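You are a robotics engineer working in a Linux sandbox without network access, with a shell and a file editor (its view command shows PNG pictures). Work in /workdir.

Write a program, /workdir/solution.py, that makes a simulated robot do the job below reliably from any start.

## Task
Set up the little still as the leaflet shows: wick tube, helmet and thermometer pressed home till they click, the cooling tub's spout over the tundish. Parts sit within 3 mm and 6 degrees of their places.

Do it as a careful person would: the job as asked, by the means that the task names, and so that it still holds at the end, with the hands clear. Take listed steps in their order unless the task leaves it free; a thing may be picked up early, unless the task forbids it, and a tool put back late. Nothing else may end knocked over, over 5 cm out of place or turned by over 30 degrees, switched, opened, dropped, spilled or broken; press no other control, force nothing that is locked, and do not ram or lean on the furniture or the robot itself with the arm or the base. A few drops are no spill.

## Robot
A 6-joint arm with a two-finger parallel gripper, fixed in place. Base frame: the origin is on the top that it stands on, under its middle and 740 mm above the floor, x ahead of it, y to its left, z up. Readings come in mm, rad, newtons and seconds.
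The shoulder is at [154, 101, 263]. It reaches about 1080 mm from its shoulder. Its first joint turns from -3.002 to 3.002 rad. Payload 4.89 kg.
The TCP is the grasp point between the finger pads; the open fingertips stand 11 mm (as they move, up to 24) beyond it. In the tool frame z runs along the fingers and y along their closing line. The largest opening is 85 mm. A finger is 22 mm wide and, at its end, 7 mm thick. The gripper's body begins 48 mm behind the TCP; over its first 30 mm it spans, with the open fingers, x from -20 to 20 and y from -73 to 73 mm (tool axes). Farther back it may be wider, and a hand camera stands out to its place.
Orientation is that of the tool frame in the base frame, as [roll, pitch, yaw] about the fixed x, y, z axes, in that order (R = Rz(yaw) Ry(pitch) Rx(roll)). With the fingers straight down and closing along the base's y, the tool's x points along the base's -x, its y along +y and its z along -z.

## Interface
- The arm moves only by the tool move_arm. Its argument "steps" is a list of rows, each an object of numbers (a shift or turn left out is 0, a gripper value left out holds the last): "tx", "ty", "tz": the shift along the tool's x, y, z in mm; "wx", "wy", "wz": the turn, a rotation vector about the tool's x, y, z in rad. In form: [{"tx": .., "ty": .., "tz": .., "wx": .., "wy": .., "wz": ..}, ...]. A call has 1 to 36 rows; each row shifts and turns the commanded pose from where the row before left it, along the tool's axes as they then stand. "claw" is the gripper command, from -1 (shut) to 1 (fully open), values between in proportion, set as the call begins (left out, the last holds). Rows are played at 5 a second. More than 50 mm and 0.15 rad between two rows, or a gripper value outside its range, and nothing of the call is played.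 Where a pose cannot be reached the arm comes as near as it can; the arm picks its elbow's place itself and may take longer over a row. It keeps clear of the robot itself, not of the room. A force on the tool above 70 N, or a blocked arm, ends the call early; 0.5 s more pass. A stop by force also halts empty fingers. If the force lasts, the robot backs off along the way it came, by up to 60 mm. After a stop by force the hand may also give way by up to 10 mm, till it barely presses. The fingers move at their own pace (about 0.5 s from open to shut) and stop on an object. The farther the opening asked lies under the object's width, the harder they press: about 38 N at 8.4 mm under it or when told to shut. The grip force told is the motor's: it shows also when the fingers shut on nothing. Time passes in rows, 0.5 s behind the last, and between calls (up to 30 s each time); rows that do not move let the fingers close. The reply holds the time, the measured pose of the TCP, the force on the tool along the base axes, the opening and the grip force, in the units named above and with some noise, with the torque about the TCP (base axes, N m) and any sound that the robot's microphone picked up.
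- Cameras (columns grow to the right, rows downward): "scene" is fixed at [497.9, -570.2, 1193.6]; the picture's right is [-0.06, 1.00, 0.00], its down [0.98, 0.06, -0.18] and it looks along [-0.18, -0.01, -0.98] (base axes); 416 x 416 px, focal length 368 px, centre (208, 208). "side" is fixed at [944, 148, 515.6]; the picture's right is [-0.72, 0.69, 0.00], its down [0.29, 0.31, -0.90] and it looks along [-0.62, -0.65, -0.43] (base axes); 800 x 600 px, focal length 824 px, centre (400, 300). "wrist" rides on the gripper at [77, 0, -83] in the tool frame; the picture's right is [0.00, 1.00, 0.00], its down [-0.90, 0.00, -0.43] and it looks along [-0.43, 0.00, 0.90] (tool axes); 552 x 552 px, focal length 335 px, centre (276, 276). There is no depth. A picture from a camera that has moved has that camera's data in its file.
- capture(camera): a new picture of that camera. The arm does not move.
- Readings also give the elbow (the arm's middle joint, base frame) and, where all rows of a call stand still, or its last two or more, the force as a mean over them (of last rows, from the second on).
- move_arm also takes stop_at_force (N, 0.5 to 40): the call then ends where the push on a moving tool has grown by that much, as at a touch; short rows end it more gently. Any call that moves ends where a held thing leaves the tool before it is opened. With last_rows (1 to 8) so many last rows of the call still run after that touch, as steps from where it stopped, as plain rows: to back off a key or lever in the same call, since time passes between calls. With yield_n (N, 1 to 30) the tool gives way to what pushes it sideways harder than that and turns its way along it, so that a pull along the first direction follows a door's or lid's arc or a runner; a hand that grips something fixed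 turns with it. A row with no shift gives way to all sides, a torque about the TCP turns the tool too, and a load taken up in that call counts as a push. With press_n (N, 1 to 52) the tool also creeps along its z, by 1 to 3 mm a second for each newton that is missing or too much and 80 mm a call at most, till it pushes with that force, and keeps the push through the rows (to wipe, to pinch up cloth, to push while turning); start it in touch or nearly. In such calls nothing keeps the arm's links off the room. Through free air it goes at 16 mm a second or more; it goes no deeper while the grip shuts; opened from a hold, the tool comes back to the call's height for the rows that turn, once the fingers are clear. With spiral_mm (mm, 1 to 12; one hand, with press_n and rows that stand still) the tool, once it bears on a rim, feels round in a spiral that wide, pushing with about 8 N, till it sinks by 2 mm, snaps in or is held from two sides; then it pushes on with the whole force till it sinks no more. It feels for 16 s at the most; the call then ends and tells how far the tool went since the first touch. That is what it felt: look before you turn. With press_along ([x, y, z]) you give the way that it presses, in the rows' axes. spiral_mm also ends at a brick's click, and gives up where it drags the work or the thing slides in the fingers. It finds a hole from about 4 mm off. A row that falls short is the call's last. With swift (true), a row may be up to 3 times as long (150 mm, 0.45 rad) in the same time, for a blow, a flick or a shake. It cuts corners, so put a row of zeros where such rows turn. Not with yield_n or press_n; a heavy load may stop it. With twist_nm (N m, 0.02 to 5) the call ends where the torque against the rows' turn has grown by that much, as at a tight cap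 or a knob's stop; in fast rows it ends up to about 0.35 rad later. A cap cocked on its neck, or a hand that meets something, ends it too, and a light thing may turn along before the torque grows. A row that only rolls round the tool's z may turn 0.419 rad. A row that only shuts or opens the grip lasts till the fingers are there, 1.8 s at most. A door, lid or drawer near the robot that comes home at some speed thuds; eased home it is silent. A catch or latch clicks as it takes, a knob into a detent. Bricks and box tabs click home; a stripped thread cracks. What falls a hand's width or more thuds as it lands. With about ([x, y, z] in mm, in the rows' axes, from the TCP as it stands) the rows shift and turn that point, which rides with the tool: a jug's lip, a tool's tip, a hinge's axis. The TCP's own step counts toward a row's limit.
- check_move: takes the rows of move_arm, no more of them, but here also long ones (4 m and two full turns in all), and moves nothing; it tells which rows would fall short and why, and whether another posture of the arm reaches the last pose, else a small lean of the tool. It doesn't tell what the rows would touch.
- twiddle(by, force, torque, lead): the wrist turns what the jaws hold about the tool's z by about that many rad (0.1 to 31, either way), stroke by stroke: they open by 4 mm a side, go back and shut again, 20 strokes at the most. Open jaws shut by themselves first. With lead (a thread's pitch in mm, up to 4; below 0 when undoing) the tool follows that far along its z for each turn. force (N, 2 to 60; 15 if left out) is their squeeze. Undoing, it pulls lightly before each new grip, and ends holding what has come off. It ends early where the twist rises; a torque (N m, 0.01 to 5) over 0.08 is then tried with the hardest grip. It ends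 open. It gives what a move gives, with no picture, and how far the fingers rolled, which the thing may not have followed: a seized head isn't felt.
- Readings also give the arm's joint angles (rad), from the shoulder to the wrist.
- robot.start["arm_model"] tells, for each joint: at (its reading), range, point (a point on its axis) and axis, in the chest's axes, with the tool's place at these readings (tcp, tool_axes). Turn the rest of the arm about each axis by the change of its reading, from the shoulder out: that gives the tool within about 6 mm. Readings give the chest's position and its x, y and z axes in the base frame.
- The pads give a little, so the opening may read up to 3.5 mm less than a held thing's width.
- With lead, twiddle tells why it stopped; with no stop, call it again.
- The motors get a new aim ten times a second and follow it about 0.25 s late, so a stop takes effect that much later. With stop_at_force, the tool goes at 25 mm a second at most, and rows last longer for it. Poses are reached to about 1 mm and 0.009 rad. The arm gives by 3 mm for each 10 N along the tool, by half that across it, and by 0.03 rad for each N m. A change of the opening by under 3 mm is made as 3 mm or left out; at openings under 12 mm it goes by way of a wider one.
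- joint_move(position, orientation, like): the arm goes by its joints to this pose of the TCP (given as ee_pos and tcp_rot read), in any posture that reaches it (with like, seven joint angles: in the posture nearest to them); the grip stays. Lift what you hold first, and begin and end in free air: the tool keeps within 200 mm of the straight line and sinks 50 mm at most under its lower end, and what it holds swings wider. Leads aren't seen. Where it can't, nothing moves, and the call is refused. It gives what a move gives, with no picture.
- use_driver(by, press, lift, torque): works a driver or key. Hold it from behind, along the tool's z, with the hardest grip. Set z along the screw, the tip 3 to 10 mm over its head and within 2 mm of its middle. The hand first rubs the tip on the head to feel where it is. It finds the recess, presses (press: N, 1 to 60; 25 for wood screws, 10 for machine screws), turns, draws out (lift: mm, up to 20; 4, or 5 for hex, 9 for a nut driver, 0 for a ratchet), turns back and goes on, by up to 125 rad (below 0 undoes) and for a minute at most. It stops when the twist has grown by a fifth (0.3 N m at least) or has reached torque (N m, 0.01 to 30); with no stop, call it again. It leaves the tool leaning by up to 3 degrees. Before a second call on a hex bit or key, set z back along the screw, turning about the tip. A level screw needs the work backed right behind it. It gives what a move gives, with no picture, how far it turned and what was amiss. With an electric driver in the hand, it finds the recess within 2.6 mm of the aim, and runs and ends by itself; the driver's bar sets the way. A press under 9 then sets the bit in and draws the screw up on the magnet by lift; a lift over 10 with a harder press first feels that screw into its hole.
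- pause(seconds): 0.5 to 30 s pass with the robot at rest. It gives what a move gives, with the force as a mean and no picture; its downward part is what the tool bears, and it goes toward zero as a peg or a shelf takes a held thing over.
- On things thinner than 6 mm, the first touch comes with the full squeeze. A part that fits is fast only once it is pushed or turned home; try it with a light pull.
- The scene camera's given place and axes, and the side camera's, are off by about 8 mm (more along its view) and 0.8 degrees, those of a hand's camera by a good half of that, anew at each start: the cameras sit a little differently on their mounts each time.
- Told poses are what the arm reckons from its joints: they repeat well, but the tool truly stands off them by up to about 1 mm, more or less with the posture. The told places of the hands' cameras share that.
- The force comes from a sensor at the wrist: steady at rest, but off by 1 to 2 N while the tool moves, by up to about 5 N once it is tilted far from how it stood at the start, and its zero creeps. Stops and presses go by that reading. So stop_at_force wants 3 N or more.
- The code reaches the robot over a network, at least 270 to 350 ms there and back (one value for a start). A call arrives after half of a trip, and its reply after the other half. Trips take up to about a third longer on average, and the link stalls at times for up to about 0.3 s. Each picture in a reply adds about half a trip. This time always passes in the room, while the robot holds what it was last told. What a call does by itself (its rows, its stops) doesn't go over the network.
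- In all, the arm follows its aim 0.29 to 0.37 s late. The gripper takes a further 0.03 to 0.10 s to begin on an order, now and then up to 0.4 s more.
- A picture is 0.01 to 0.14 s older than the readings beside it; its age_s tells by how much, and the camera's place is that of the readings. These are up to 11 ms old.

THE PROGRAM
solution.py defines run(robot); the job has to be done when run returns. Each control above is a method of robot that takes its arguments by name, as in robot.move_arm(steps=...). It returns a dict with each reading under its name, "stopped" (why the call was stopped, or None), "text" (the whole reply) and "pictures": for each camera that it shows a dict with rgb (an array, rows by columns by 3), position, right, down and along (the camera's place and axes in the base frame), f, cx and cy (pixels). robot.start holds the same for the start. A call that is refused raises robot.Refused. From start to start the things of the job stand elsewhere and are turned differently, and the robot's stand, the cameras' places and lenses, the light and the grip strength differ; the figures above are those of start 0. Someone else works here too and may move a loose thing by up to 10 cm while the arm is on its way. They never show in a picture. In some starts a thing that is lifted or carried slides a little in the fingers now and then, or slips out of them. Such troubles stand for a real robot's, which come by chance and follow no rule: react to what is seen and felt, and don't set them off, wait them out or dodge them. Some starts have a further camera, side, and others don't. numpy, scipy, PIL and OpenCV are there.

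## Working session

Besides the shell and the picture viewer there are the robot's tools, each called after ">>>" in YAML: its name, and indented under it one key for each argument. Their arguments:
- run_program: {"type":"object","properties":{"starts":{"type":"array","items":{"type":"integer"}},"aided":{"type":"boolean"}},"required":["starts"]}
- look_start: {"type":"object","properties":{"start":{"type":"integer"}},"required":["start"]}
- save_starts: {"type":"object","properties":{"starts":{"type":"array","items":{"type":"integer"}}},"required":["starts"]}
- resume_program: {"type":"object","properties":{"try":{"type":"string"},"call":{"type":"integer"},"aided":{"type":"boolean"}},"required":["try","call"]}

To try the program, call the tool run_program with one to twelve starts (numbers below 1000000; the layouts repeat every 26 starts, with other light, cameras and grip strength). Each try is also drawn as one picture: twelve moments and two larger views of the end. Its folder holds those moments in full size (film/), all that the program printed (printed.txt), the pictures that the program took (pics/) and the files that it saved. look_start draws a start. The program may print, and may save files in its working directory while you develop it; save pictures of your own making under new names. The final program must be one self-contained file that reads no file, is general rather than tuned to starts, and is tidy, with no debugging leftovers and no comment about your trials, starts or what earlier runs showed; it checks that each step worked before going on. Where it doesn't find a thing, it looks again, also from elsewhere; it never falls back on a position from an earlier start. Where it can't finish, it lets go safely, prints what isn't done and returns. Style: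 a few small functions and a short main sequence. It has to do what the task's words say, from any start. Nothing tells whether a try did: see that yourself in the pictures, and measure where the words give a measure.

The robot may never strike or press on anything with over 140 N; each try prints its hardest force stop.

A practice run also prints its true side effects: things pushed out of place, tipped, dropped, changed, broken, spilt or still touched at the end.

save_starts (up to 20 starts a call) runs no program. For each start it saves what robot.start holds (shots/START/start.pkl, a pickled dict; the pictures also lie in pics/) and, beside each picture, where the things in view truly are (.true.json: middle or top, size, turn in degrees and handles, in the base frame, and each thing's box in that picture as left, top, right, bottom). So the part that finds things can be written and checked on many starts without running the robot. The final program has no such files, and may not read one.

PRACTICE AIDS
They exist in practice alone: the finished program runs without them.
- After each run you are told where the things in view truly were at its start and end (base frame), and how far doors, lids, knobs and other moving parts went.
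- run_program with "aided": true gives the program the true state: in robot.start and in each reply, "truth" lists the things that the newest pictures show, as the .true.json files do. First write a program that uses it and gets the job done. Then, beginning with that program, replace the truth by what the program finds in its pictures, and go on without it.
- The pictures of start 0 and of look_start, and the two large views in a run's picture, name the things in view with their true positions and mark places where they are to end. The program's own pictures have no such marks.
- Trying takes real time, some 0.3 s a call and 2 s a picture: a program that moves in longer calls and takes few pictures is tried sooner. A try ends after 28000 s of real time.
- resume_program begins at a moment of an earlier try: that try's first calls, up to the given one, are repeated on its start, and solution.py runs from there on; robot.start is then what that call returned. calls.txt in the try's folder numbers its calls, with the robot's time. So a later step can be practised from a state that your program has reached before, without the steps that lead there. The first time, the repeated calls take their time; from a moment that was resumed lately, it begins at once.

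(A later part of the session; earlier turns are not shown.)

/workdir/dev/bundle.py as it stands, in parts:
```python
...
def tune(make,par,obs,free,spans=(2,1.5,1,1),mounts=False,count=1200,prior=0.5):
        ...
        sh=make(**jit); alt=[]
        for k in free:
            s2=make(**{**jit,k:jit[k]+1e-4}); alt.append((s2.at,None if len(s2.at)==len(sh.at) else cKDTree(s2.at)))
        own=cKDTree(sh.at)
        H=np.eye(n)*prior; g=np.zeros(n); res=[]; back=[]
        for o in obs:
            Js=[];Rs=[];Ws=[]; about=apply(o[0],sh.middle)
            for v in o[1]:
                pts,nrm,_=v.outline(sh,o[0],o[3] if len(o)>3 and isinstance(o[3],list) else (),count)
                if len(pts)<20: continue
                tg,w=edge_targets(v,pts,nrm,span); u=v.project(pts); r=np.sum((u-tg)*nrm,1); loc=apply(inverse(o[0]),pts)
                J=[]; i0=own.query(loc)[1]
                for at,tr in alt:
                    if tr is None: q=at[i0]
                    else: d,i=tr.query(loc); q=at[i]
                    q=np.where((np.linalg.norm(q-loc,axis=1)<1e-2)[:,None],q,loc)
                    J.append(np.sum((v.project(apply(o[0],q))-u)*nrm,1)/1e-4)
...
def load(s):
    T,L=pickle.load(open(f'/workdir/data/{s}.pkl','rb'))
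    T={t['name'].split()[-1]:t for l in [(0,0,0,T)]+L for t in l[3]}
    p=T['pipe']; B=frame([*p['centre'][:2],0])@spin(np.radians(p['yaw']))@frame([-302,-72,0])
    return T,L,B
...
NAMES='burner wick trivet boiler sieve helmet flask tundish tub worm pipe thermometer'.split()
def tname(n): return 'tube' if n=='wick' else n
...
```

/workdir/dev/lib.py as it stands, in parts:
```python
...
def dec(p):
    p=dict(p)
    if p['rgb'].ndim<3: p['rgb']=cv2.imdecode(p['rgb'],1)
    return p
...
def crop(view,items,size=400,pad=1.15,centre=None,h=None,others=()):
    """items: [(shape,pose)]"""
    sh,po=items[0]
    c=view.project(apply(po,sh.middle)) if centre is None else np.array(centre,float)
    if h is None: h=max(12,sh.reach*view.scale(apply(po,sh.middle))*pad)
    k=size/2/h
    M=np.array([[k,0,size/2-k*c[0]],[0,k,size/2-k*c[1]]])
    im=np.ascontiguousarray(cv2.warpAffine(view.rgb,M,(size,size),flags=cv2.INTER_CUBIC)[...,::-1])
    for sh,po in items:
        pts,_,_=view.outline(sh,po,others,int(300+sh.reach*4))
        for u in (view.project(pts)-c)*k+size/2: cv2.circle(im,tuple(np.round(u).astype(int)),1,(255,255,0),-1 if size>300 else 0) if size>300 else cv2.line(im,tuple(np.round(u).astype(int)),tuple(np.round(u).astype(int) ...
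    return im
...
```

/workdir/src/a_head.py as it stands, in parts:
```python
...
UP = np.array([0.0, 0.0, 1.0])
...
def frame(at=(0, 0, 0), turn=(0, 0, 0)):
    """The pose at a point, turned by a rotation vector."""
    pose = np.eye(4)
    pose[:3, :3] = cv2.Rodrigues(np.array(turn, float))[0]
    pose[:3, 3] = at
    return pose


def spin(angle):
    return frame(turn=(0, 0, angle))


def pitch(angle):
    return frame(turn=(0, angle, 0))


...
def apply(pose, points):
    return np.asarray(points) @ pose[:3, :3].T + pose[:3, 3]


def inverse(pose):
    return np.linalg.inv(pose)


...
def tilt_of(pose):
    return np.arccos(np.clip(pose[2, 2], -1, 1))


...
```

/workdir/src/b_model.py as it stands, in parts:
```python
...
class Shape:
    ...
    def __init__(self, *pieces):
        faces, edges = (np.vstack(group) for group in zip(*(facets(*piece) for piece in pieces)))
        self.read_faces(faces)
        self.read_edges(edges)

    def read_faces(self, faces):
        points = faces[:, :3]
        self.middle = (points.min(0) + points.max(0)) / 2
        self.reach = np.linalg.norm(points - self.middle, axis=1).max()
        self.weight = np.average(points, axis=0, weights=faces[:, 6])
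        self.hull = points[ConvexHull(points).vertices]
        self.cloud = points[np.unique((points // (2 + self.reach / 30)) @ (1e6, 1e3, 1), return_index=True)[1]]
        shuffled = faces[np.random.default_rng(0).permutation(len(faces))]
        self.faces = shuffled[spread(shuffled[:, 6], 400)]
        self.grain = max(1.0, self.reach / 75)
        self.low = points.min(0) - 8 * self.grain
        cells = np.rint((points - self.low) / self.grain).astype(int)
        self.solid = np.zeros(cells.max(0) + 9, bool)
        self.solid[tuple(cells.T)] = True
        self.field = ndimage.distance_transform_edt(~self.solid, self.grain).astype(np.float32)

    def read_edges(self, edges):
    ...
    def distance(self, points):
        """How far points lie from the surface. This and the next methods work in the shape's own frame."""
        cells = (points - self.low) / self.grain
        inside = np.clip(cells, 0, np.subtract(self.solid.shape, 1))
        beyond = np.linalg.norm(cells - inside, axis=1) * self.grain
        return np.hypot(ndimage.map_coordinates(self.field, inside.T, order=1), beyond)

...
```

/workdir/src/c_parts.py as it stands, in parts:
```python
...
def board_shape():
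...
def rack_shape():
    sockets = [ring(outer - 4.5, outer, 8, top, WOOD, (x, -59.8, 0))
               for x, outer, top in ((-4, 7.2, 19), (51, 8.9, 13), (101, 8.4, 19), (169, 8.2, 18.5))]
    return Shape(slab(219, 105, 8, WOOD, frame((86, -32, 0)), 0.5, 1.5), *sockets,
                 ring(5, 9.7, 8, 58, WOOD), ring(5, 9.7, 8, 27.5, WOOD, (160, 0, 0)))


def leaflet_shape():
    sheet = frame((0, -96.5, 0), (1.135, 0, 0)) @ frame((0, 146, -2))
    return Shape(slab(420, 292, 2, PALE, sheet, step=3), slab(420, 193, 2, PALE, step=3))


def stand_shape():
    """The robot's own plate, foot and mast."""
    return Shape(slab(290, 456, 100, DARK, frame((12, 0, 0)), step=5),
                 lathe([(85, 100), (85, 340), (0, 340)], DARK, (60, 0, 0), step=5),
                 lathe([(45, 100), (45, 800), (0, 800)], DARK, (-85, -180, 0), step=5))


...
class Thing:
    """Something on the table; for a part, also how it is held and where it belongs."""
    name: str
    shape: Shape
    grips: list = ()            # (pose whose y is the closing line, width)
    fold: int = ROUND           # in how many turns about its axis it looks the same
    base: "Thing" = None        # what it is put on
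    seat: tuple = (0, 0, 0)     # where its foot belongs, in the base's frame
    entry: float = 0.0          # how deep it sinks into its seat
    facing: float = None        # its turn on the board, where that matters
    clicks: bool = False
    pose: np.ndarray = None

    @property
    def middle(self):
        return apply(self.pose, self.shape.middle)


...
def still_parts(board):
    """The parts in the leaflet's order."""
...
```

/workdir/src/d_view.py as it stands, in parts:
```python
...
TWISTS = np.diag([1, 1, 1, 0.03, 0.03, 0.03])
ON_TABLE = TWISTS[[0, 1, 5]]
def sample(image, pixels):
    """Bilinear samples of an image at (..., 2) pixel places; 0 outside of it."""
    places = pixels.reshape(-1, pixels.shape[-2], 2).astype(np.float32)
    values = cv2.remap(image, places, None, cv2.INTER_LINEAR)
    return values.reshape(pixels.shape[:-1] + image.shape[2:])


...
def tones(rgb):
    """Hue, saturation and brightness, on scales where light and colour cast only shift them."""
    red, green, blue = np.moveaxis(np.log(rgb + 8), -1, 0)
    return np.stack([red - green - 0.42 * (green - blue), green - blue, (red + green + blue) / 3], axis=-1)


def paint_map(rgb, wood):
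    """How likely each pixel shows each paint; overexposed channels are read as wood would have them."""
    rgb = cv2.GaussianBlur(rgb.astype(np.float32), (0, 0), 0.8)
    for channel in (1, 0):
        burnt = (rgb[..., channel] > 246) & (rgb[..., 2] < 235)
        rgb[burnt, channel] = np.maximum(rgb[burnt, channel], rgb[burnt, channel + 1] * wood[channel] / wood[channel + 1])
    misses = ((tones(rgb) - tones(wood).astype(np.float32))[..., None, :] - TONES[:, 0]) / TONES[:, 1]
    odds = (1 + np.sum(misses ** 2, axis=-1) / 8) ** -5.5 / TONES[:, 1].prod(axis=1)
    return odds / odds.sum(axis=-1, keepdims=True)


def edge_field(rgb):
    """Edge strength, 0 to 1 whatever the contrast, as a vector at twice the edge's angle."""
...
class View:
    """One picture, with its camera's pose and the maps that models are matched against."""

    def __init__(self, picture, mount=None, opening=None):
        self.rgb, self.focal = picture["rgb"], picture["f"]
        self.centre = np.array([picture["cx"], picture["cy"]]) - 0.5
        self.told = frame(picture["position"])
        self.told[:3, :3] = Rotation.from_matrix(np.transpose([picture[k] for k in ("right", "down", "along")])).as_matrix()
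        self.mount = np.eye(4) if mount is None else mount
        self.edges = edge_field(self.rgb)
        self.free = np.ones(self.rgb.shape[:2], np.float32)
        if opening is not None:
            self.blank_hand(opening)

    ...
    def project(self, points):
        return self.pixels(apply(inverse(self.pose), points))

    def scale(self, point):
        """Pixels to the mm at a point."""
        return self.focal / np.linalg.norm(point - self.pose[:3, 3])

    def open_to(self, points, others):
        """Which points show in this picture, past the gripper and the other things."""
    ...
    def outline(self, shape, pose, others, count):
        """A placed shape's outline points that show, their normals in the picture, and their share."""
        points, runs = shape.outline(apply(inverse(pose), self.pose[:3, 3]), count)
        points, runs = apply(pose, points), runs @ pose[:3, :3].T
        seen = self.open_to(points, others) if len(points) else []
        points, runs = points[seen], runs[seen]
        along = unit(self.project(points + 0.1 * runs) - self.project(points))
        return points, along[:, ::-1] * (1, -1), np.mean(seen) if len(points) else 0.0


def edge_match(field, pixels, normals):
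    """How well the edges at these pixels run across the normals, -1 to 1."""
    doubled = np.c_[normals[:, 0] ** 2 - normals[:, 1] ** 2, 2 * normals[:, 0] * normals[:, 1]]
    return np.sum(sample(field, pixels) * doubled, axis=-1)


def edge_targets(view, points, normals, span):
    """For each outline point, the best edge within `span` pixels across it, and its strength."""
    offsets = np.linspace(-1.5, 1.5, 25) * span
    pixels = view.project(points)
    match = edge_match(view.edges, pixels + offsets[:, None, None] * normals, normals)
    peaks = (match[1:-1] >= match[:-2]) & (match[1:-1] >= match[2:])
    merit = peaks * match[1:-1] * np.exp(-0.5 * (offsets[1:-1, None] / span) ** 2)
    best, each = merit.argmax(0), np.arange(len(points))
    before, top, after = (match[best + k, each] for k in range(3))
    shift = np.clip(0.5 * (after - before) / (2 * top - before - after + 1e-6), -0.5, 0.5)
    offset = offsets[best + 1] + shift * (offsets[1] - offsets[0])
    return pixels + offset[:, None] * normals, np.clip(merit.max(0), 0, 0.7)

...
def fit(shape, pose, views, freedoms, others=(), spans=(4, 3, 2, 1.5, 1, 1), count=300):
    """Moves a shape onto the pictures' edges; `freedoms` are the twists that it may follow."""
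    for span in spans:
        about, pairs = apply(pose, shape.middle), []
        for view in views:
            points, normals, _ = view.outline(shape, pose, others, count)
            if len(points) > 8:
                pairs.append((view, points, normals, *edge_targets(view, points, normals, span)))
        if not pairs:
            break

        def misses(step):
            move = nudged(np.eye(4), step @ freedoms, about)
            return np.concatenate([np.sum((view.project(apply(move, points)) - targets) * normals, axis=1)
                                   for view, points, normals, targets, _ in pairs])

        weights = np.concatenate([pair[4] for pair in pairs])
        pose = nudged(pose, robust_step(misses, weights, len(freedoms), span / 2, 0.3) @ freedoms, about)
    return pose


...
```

View /workdir/view/g1.png

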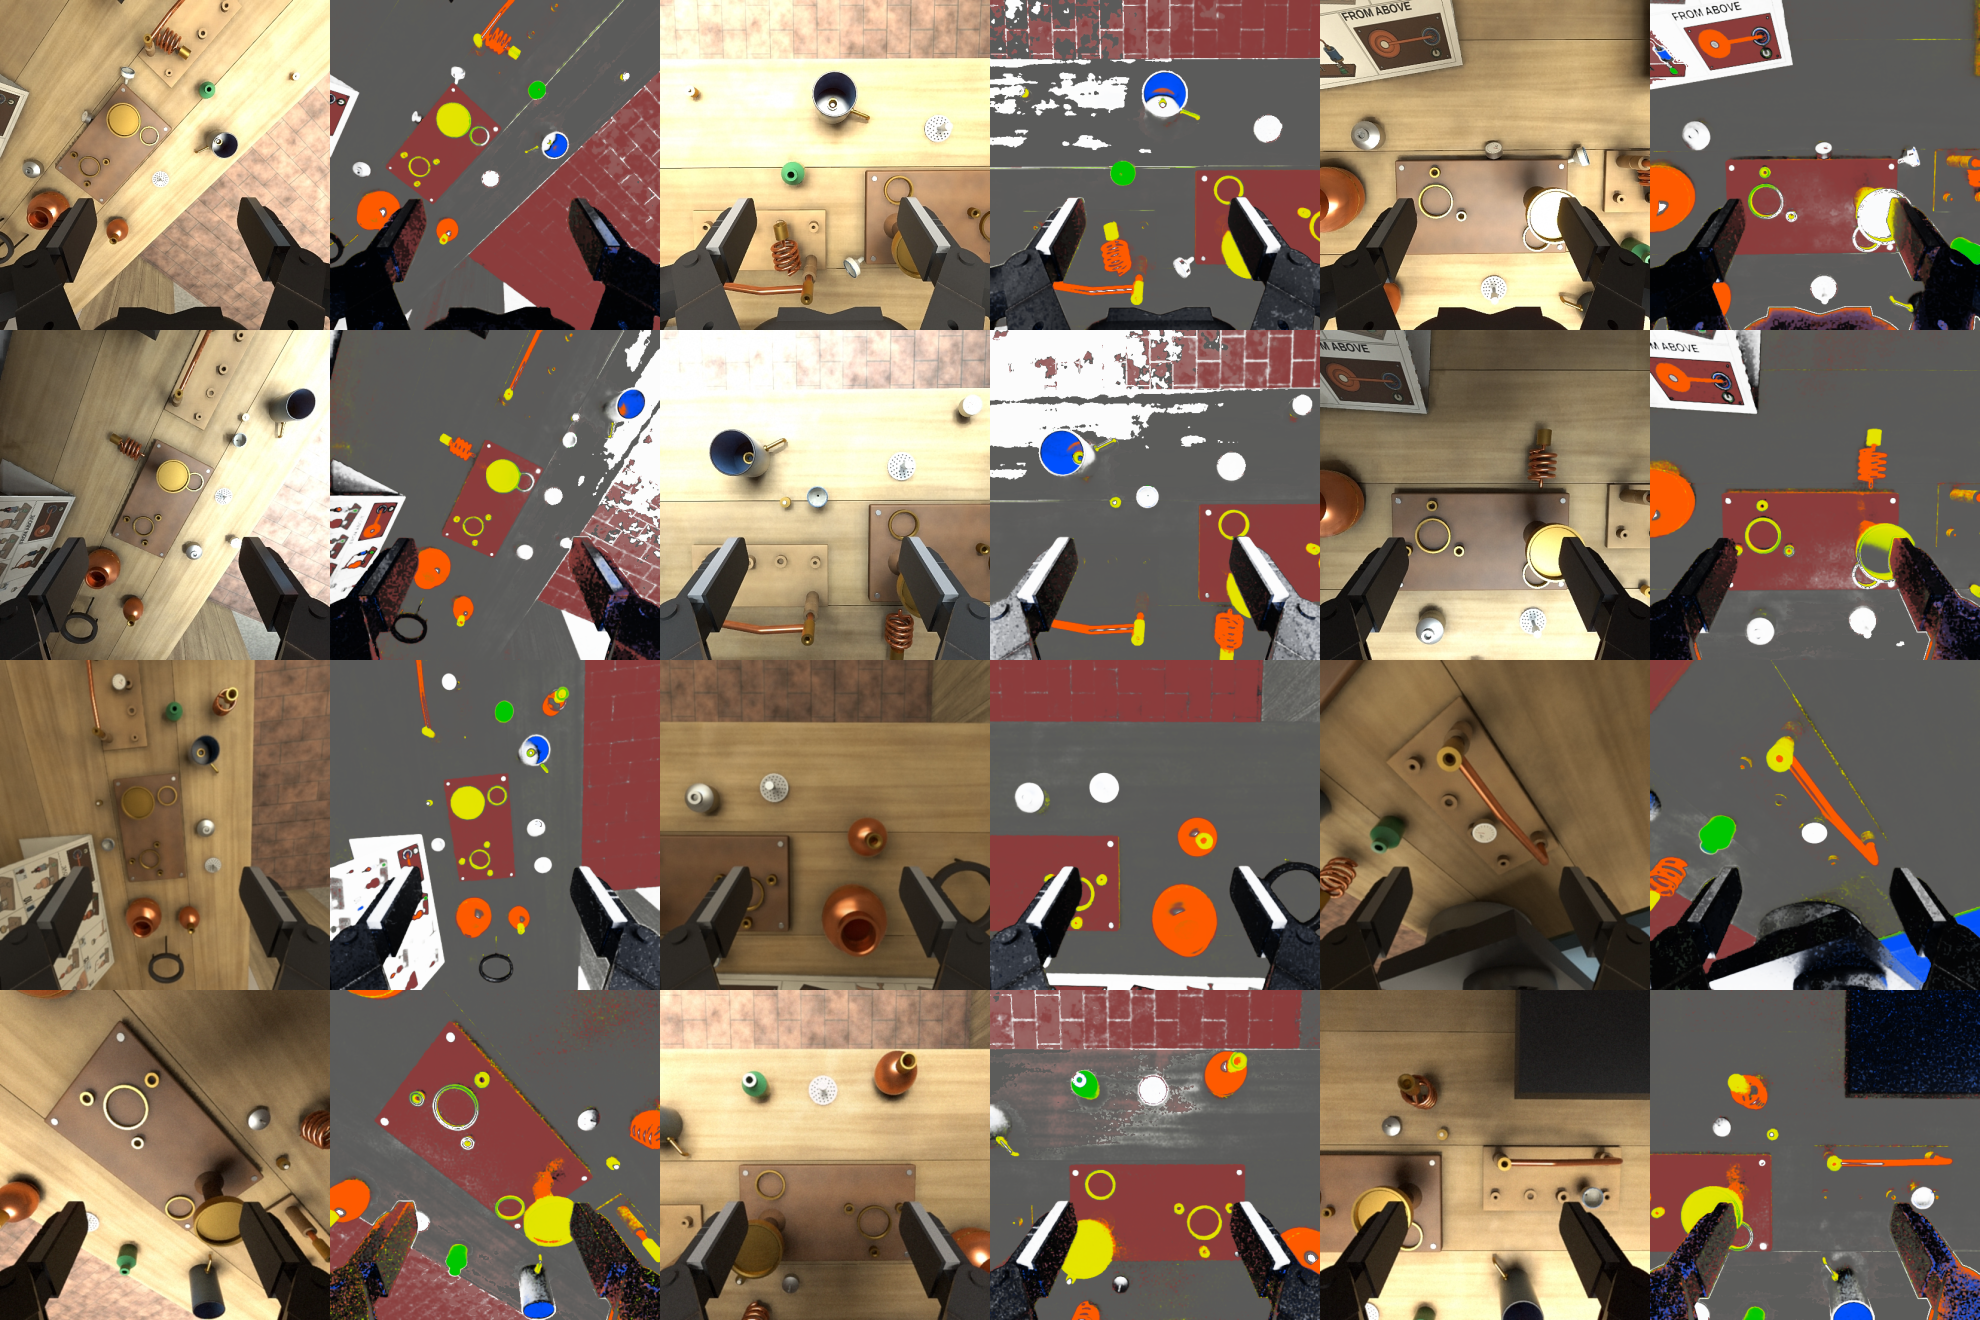

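```bash
cd /workdir; python - <<'E'
s=open('src/d_view.py').read()
s=s.replace('''def paint_map(rgb, wood):
    """How likely each pixel shows each paint; overexposed channels are read as wood would have them."""
    rgb = cv2.GaussianBlur(rgb.astype(np.float32), (0, 0), 0.8)
    for channel in (1, 0):
        burnt = (rgb[..., channel] > 246) & (rgb[..., 2] < 235)
''','''def wood_colour(rgb):
    """The commonest warm colour in the middle of a picture."""
    rim = len(rgb) // 5
    pixels = rgb[rim:-rim, rim:-rim].reshape(-1, 3).astype(np.float32)
    pixels = pixels[(pixels[:, 0] < 246) & (pixels[:, 0] > 1.2 * pixels[:, 2] + 5) & (pixels[:, 0] < 1.4 * pixels[:, 1])]
    chroma = tones(pixels)[:, :2] / (0.04, 0.1)
    alike = np.ones(len(pixels), bool)
    for _ in range(5):
        distances = np.linalg.norm(chroma - np.median(chroma[alike], axis=0), axis=1)
        alike = distances <= np.median(distances)
    return np.median(pixels[alike], axis=0)


def paint_map(rgb, wood):
    """How likely each pixel shows each paint; overexposed channels are read as wood would have them."""
    glare = np.maximum(225, 1.15 * cv2.medianBlur(rgb[..., 2].copy(), 121))
    rgb = cv2.GaussianBlur(rgb.astype(np.float32), (0, 0), 0.8)
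    for channel in (1, 0):
        burnt = (rgb[..., channel] > 246) & (rgb[..., 2] < glare)
''')
s=s.replace("tones(wood).astype(np.float32))","tones(wood))")
s=s.replace("def __init__(self, picture, mount=None, opening=None):","def __init__(self, picture, mount=None, opening=None, wood=None):")
s=s.replace('''        self.edges = edge_field(self.rgb)
''','''        self.wood = wood_colour(self.rgb) if wood is None else wood
        self.edges, self.paints = edge_field(self.rgb), paint_map(self.rgb, self.wood)
        self.soft_edges = 1.5 * cv2.GaussianBlur(self.edges, (0, 0), 1.0)
''')
s=s.replace('''        return points, along[:, ::-1] * (1, -1), np.mean(seen) if len(points) else 0.0
''','''        return points, along[:, ::-1] * (1, -1)

    def patches(self, shape, pose, others, count):
        """A placed shape's surface points that show, and their paints."""
        points, paints = shape.patches(apply(inverse(pose), self.pose[:3, 3]), count)
        points = apply(pose, points)
        seen = self.open_to(points, others) if len(points) else []
        return points[seen], paints[seen]

    def unexplained(self, known):
        """The paint map without the paints that known things account for."""
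        paints = self.paints * self.free[..., None]
        for thing in known:
            pixels = np.rint(self.project(apply(thing.pose, thing.shape.cloud))).astype(int)
            inside = np.all((pixels >= 0) & (pixels < self.free.shape[::-1]), axis=1)
            marks = np.zeros(paints.shape, np.uint8)
            marks[(*pixels[inside].T[::-1], thing.shape.cloud_paints[inside])] = 1
            size = 3 + 2 * int(0.8 * thing.shape.spacing * self.scale(thing.middle))
            paints[cv2.dilate(marks, np.ones((size, size))) > 0] = 0
        return paints
''')
s=s.replace('"""A placed shape\'s outline points that show, their normals in the picture, and their share."""','"""A placed shape\'s outline points that show, and their normals in the picture."""')
s=s.replace("points, normals, _ = view.outline","points, normals = view.outline")
open('src/d_view.py','w').write(s)
s=open('src/b_model.py').read()
s=s.replace('''        self.cloud = points[np.unique((points // (2 + self.reach / 30)) @ (1e6, 1e3, 1), return_index=True)[1]]
''','''        self.spacing = 2 + self.reach / 30
        spaced = np.unique((points // self.spacing) @ (1e6, 1e3, 1), return_index=True)[1]
        self.cloud, self.cloud_paints = points[spaced], faces[spaced, 7].astype(int)
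''')
s=s.replace('''        self.read_edges(edges)

''','''        self.read_edges(edges)
        self.round = self.distance(apply(spin(1), self.cloud)).max() < 2

''',1)
open('src/b_model.py','w').write(s)
E
sed -i 's/pts,_,_=view.outline/pts,_=view.outline/' dev/lib.py; sed -i 's/pts,nrm,_=v.outline/pts,nrm=v.outline/' dev/bundle.py
cat > src/e_find.py <<'E'
# ---------------------------------------------------------------- finding things

def grid(half_length, half_width, step):
    """Points on the xy plane, in rows and columns."""
    xs, ys = (step * np.arange(-(half // step), half // step + 1) for half in (half_length, half_width))
    return np.dstack([*np.meshgrid(xs, ys), np.zeros((len(ys), len(xs)))])


def floor_under(points, supports):
    """The height of the table, the rack or the board at these points."""
    height = np.zeros(points.shape[:-1])
    for support in supports:
        local = apply(inverse(support.pose), points) - support.shape.middle
        height[np.all(np.abs(local[..., :2]) < support.shape.half[:2], axis=-1)] = support.top
    return height


@lru_cache
def rests(shape):
    """The ways in which a shape can lie on a level top, the upright one first."""
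    found = [np.eye(4)]
    tilts = np.radians(np.arange(12, 193, 2))
    for roll in np.radians(np.arange(0, 1 if shape.round else 360, 30)):
        downs = np.c_[np.sin(tilts), 0 * tilts, -np.cos(tilts)] @ spin(roll)[:3, :3]
        heights = np.max((shape.hull - shape.weight) @ downs.T, axis=0)
        lowest = heights[3:-3] == ndimage.minimum_filter1d(heights, 7)[3:-3]
        found += [pitch(tilt) @ spin(roll) for tilt in tilts[3:-3][lowest]]
    return [frame(-apply(pose, shape.middle) * (1, 1, 0) - UP * apply(pose, shape.hull)[:, 2].min()) @ pose for pose in found]


class Clues:
    """How much of each paint the pictures agree on, in level slices over a patch of the table."""

    def __init__(self, views, patch, half_sizes, step, known):
        self.patch, self.step, self.views = patch, step, views
        self.ground = apply(patch, grid(*half_sizes, step))
        self.ground[..., 2] = floor_under(self.ground, [thing for thing in known if thing.top])
        self.maps = [np.dstack([view.unexplained(known), view.free]) for view in views]
        self.slices = {}

    def level(self, number):
        if number not in self.slices:
            points = self.ground + UP * number * 2 * self.step
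            total = sum(sample(paints, view.project(points)) for view, paints in zip(self.views, self.maps))
            self.slices[number] = np.moveaxis(total[..., :-1] / (total[..., -1:] + 0.5), -1, 0).copy()
        return self.slices[number]

    def support(self, shape, rest):
        """For every spot, how well the paints there suit a shape that lies this way."""
        points, paints = shape.patches(apply(inverse(rest), 1e4 * UP), 400)
        cells = np.rint(apply(rest, points) / self.step / (1, 1, 2)).astype(int)[:48]
        rows, columns = self.ground.shape[:2]
        rim = np.abs(cells).max()
        total = np.zeros((rows + 2 * rim, columns + 2 * rim), np.float32)
        for (x, y, z), paint in zip(cells, paints):
            total[rim - y:rim - y + rows, rim - x:rim - x + columns] += self.level(z)[paint]
        total = total[rim:rim + rows, rim:rim + columns] / len(cells)
        return total - 0.6 * cv2.blur(total, (3 * rim, 3 * rim))

    def guesses(self, shape, ways, spots=5, each=24):
        """For the likeliest spots, the likeliest poses there."""
        turns = np.radians(np.arange(0, 360, 15 if shape.reach < 80 else 5))
        ways = [spin(turn) @ way for way in ways for turn in (turns[:1] if shape.round and abs(way[2, 2]) > 0.99 else turns)]
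        maps = np.array([self.support(shape, way).astype(np.float16) for way in ways])
        best, near = maps.max(axis=0), int(shape.reach / self.step / 2) + 1
        least = max(0.03, 0.25 * best.max())
        for _ in range(spots):
            row, column = np.unravel_index(best.argmax(), best.shape)
            if best[row, column] < least:
                return
            window = np.s_[max(row - near, 0):row + near + 1, max(column - near, 0):column + near + 1]
            local = maps[(slice(None), *window)].reshape(len(ways), -1)
            places = self.ground[window].reshape(-1, 3)[local.argmax(axis=1)]
            order = np.argsort(-local.max(axis=1))[:each]
            yield [frame(places[k] - self.patch[:3, 3]) @ self.patch @ ways[k] for k in {0, *order}]
            best[max(row - 2 * near, 0):row + 2 * near + 1, max(column - 2 * near, 0):column + 2 * near + 1] = 0


def agreement(shape, pose, views, others, shifts=np.zeros((1, 3))):
    """How well edges and paints bear a pose out, 0 to 1, for each of the shifts."""
    edges, paints = [np.zeros((len(shifts), 12))], [np.zeros((len(shifts), 4))]
    for view in views:
        points, normals = view.outline(shape, pose, others, 120)
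        if len(points):
            edges.append(edge_match(view.soft_edges, view.project(points + shifts[:, None]), normals))
        points, expected = view.patches(shape, pose, others, 100)
        if len(points):
            paints.append(sample(view.paints, view.project(points + shifts[:, None]))[:, np.arange(len(points)), expected])
    return np.hstack(edges).mean(axis=1) * (0.3 + 0.7 * np.sqrt(np.hstack(paints).mean(axis=1)))


def best_views(views, point, count=5):
    """The nearest of the views that show a point."""
    return sorted((view for view in views if view.open_to(point[None], [])[0]), key=lambda view: -view.scale(point))[:count]


def refine(shape, pose, views, others, spans=(3, 2, 1.5, 1, 1)):
    """Fits a pose on its support; a tipped thing may also lean and roll, given pictures from two sides."""
    pose = fit(shape, pose, views, ON_TABLE, others, spans)
    if tilt_of(pose) > 0.1 and len(views) > 1:
        pose = fit(shape, pose, views, TWISTS, others, spans[1:])
    return pose


def sightings(shape, clues, known, upright=False):
    """(agreement, pose) for the places where a shape may be."""
    shifts = grid(1.5 * clues.step, 1.5 * clues.step, clues.step / 2).reshape(-1, 3)
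    found = []
    for poses in clues.guesses(shape, rests(shape)[:1 if upright else None]):
        views = best_views(clues.views, apply(poses[0], shape.middle))
        scores = np.array([agreement(shape, pose, views, known, shifts) for pose in poses])
        for k in np.argsort(-scores.max(axis=1))[:3]:
            pose = refine(shape, frame(shifts[scores[k].argmax()]) @ poses[k], views, known)
            found.append((agreement(shape, pose, views, known)[0], pose))
    return sorted(found, key=lambda sighting: -sighting[0])


E
python - <<'E'
s=open('/workdir/src/b_model.py').read()
s=s.replace('''        self.middle = (points.min(0) + points.max(0)) / 2
''','''        self.middle, self.half = (points.max(0) + points.min(0)) / 2, np.ptp(points, axis=0) / 2
''')
open('/workdir/src/b_model.py','w').write(s)
s=open('/workdir/src/c_parts.py').read()
s=s.replace('''    clicks: bool = False
''','''    clicks: bool = False
    top: float = 0.0            # the height of its flat top, if parts may lie on it
''')
open('/workdir/src/c_parts.py','w').write(s)
E
cat > dev/f1.py <<'E'
exec(open('/workdir/dev/bundle.py').read())
np.set_printoptions(precision=2,suppress=True,linewidth=200)
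cal=pickle.load(open('dev/cal.pkl','rb'))
board=Thing('board',board_shape(),top=16); parts=still_parts(board); rack=Thing('rack',rack_shape(),top=8); leaf=Thing('leaflet',leaflet_shape()); stand=Thing('stand',stand_shape(),pose=np.eye(4))
def setup(s):
    T,L,_=load(s); B,m=cal[s]; board.pose=B; rack.pose=B@frame((226.4,73,0))
    v0=View(dec(L[0][1]),m,85); V=[v0]+[View(dec(l[1]),m,85,v0.wood) for l in L[1:]]
    leaf.pose=frame([*T['leaflet']['centre'][:2],0])@spin(np.radians(T['leaflet']['yaw']))
    return T,L,V,B
def err(p,n,pose,T):
    t=T[tname(n)]; h=apply(pose,p.shape.hull); c=(h.max(0)+h.min(0))/2
    return np.linalg.norm(c[:2]-t['centre'][:2]),np.degrees(tilt_of(pose))-t['tilt']
if __name__=='__main__':
  if len(sys.argv)==1:
    for p in parts: print(p.name,p.shape.round,round(p.shape.reach),len(rests(p.shape)),sorted({round(np.degrees(tilt_of(r))) for r in rests(p.shape)}))
  for s in map(int,sys.argv[1:]):
    T,L,V,B=setup(s); V=[v for v,l in zip(V,L) if l[0] in('high','cal','survey')]
    known=[board,rack,leaf,stand]; print('start',s,V[0].wood)
    for group in ((10,3,2,8),(5,9,6,0,4),(7,11,1)):
        t0=time.time(); C=Clues(V,B,(540,285),3,known); new=[]
        for i in group:
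            p=parts[i]; S=sightings(p.shape,C,known)
            E=[(sc,*err(p,NAMES[i],po,T)) for sc,po in S]
            good=[e for e in E if e[1]<9 and abs(e[2])<12]; bad=[e for e in E if e not in good]
            print(f'  {p.name:12s} tilt {T[tname(NAMES[i])]["tilt"]:4.0f} good',np.array(good[:1]),'bad',np.array(bad[:2]).tolist() and np.array(bad[:2]).ravel(),round(time.time()-t0),flush=True); t0=time.time()
            if S: p.pose=S[0][1]; new.append(p)
        known=known+new
E
python dev/f1.py; python dev/f1.py 60
```

```text
burner True 26 4 [0, 90, 140, 180]
wick tube True 10 5 [0, 44, 90, 136, 180]
trivet False 61 25 [0, 68, 84, 90, 180]
boiler True 54 3 [0, 120, 180]
sieve True 27 3 [0, 118, 180]
helmet True 41 3 [0, 116, 180]
flask True 28 4 [0, 90, 116, 180]
tundish True 21 3 [0, 62, 180]
tub False 57 27 [0, 50, 90, 94, 116, 122, 180]
worm False 43 27 [0, 90, 104, 180]
swan neck False 97 17 [0, 22, 84, 88, 156, 166, 168, 180]
thermometer True 18 4 [0, 46, 90, 180]
start 60 [184. 150. 122.]
  swan neck    tilt    0 good [[0.66 0.62 0.  ]] bad [  0.26   3.66 178.24   0.25 440.12  83.46] 16
  boiler       tilt    0 good [[0.73 1.04 0.  ]] bad [  0.18   8.39 121.29   0.17   2.22 120.13] 8
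  trivet       tilt    0 good [[0.5  1.14 0.  ]] bad [  0.11 617.34  67.89   0.11 653.25  68.78] 8
  tub          tilt    0 good [] bad [  0.46   6.51 179.63   0.46   6.51 179.63] 6
  helmet       tilt    0 good [[0.81 0.83 0.  ]] bad [  0.38   6.68 118.66   0.37   4.67 115.56] 8
  worm         tilt   90 good [[0.44 1.35 0.3 ]] bad [  0.19 470.78 -90.     0.18 470.73 -90.  ] 9
  flask        tilt    0 good [[0.72 0.21 0.  ]] bad [  0.32   1.57 116.17   0.28   5.   118.03] 8
  burner       tilt    0 good [] bad [  0.36   5.56 178.75   0.3  328.2    0.  ] 8
  sieve        tilt    0 good [[0.7 0.7 0. ]] bad [  0.41 323.52 175.35   0.33 322.65 175.04] 8
  tundish      tilt   60 good [[ 0.43  5.77 -1.65]] bad [  0.18 130.54  -1.37   0.17 379.36 118.55] 8
  thermometer  tilt   47 good [[0.32 3.16 3.91]] bad [  0.23 140.85 -47.     0.21 481.68 127.99] 7
  wick tube    tilt    0 good [[0.16 8.01 0.  ]] bad [  0.28   4.86  44.23   0.2  275.2   96.36] 7
```

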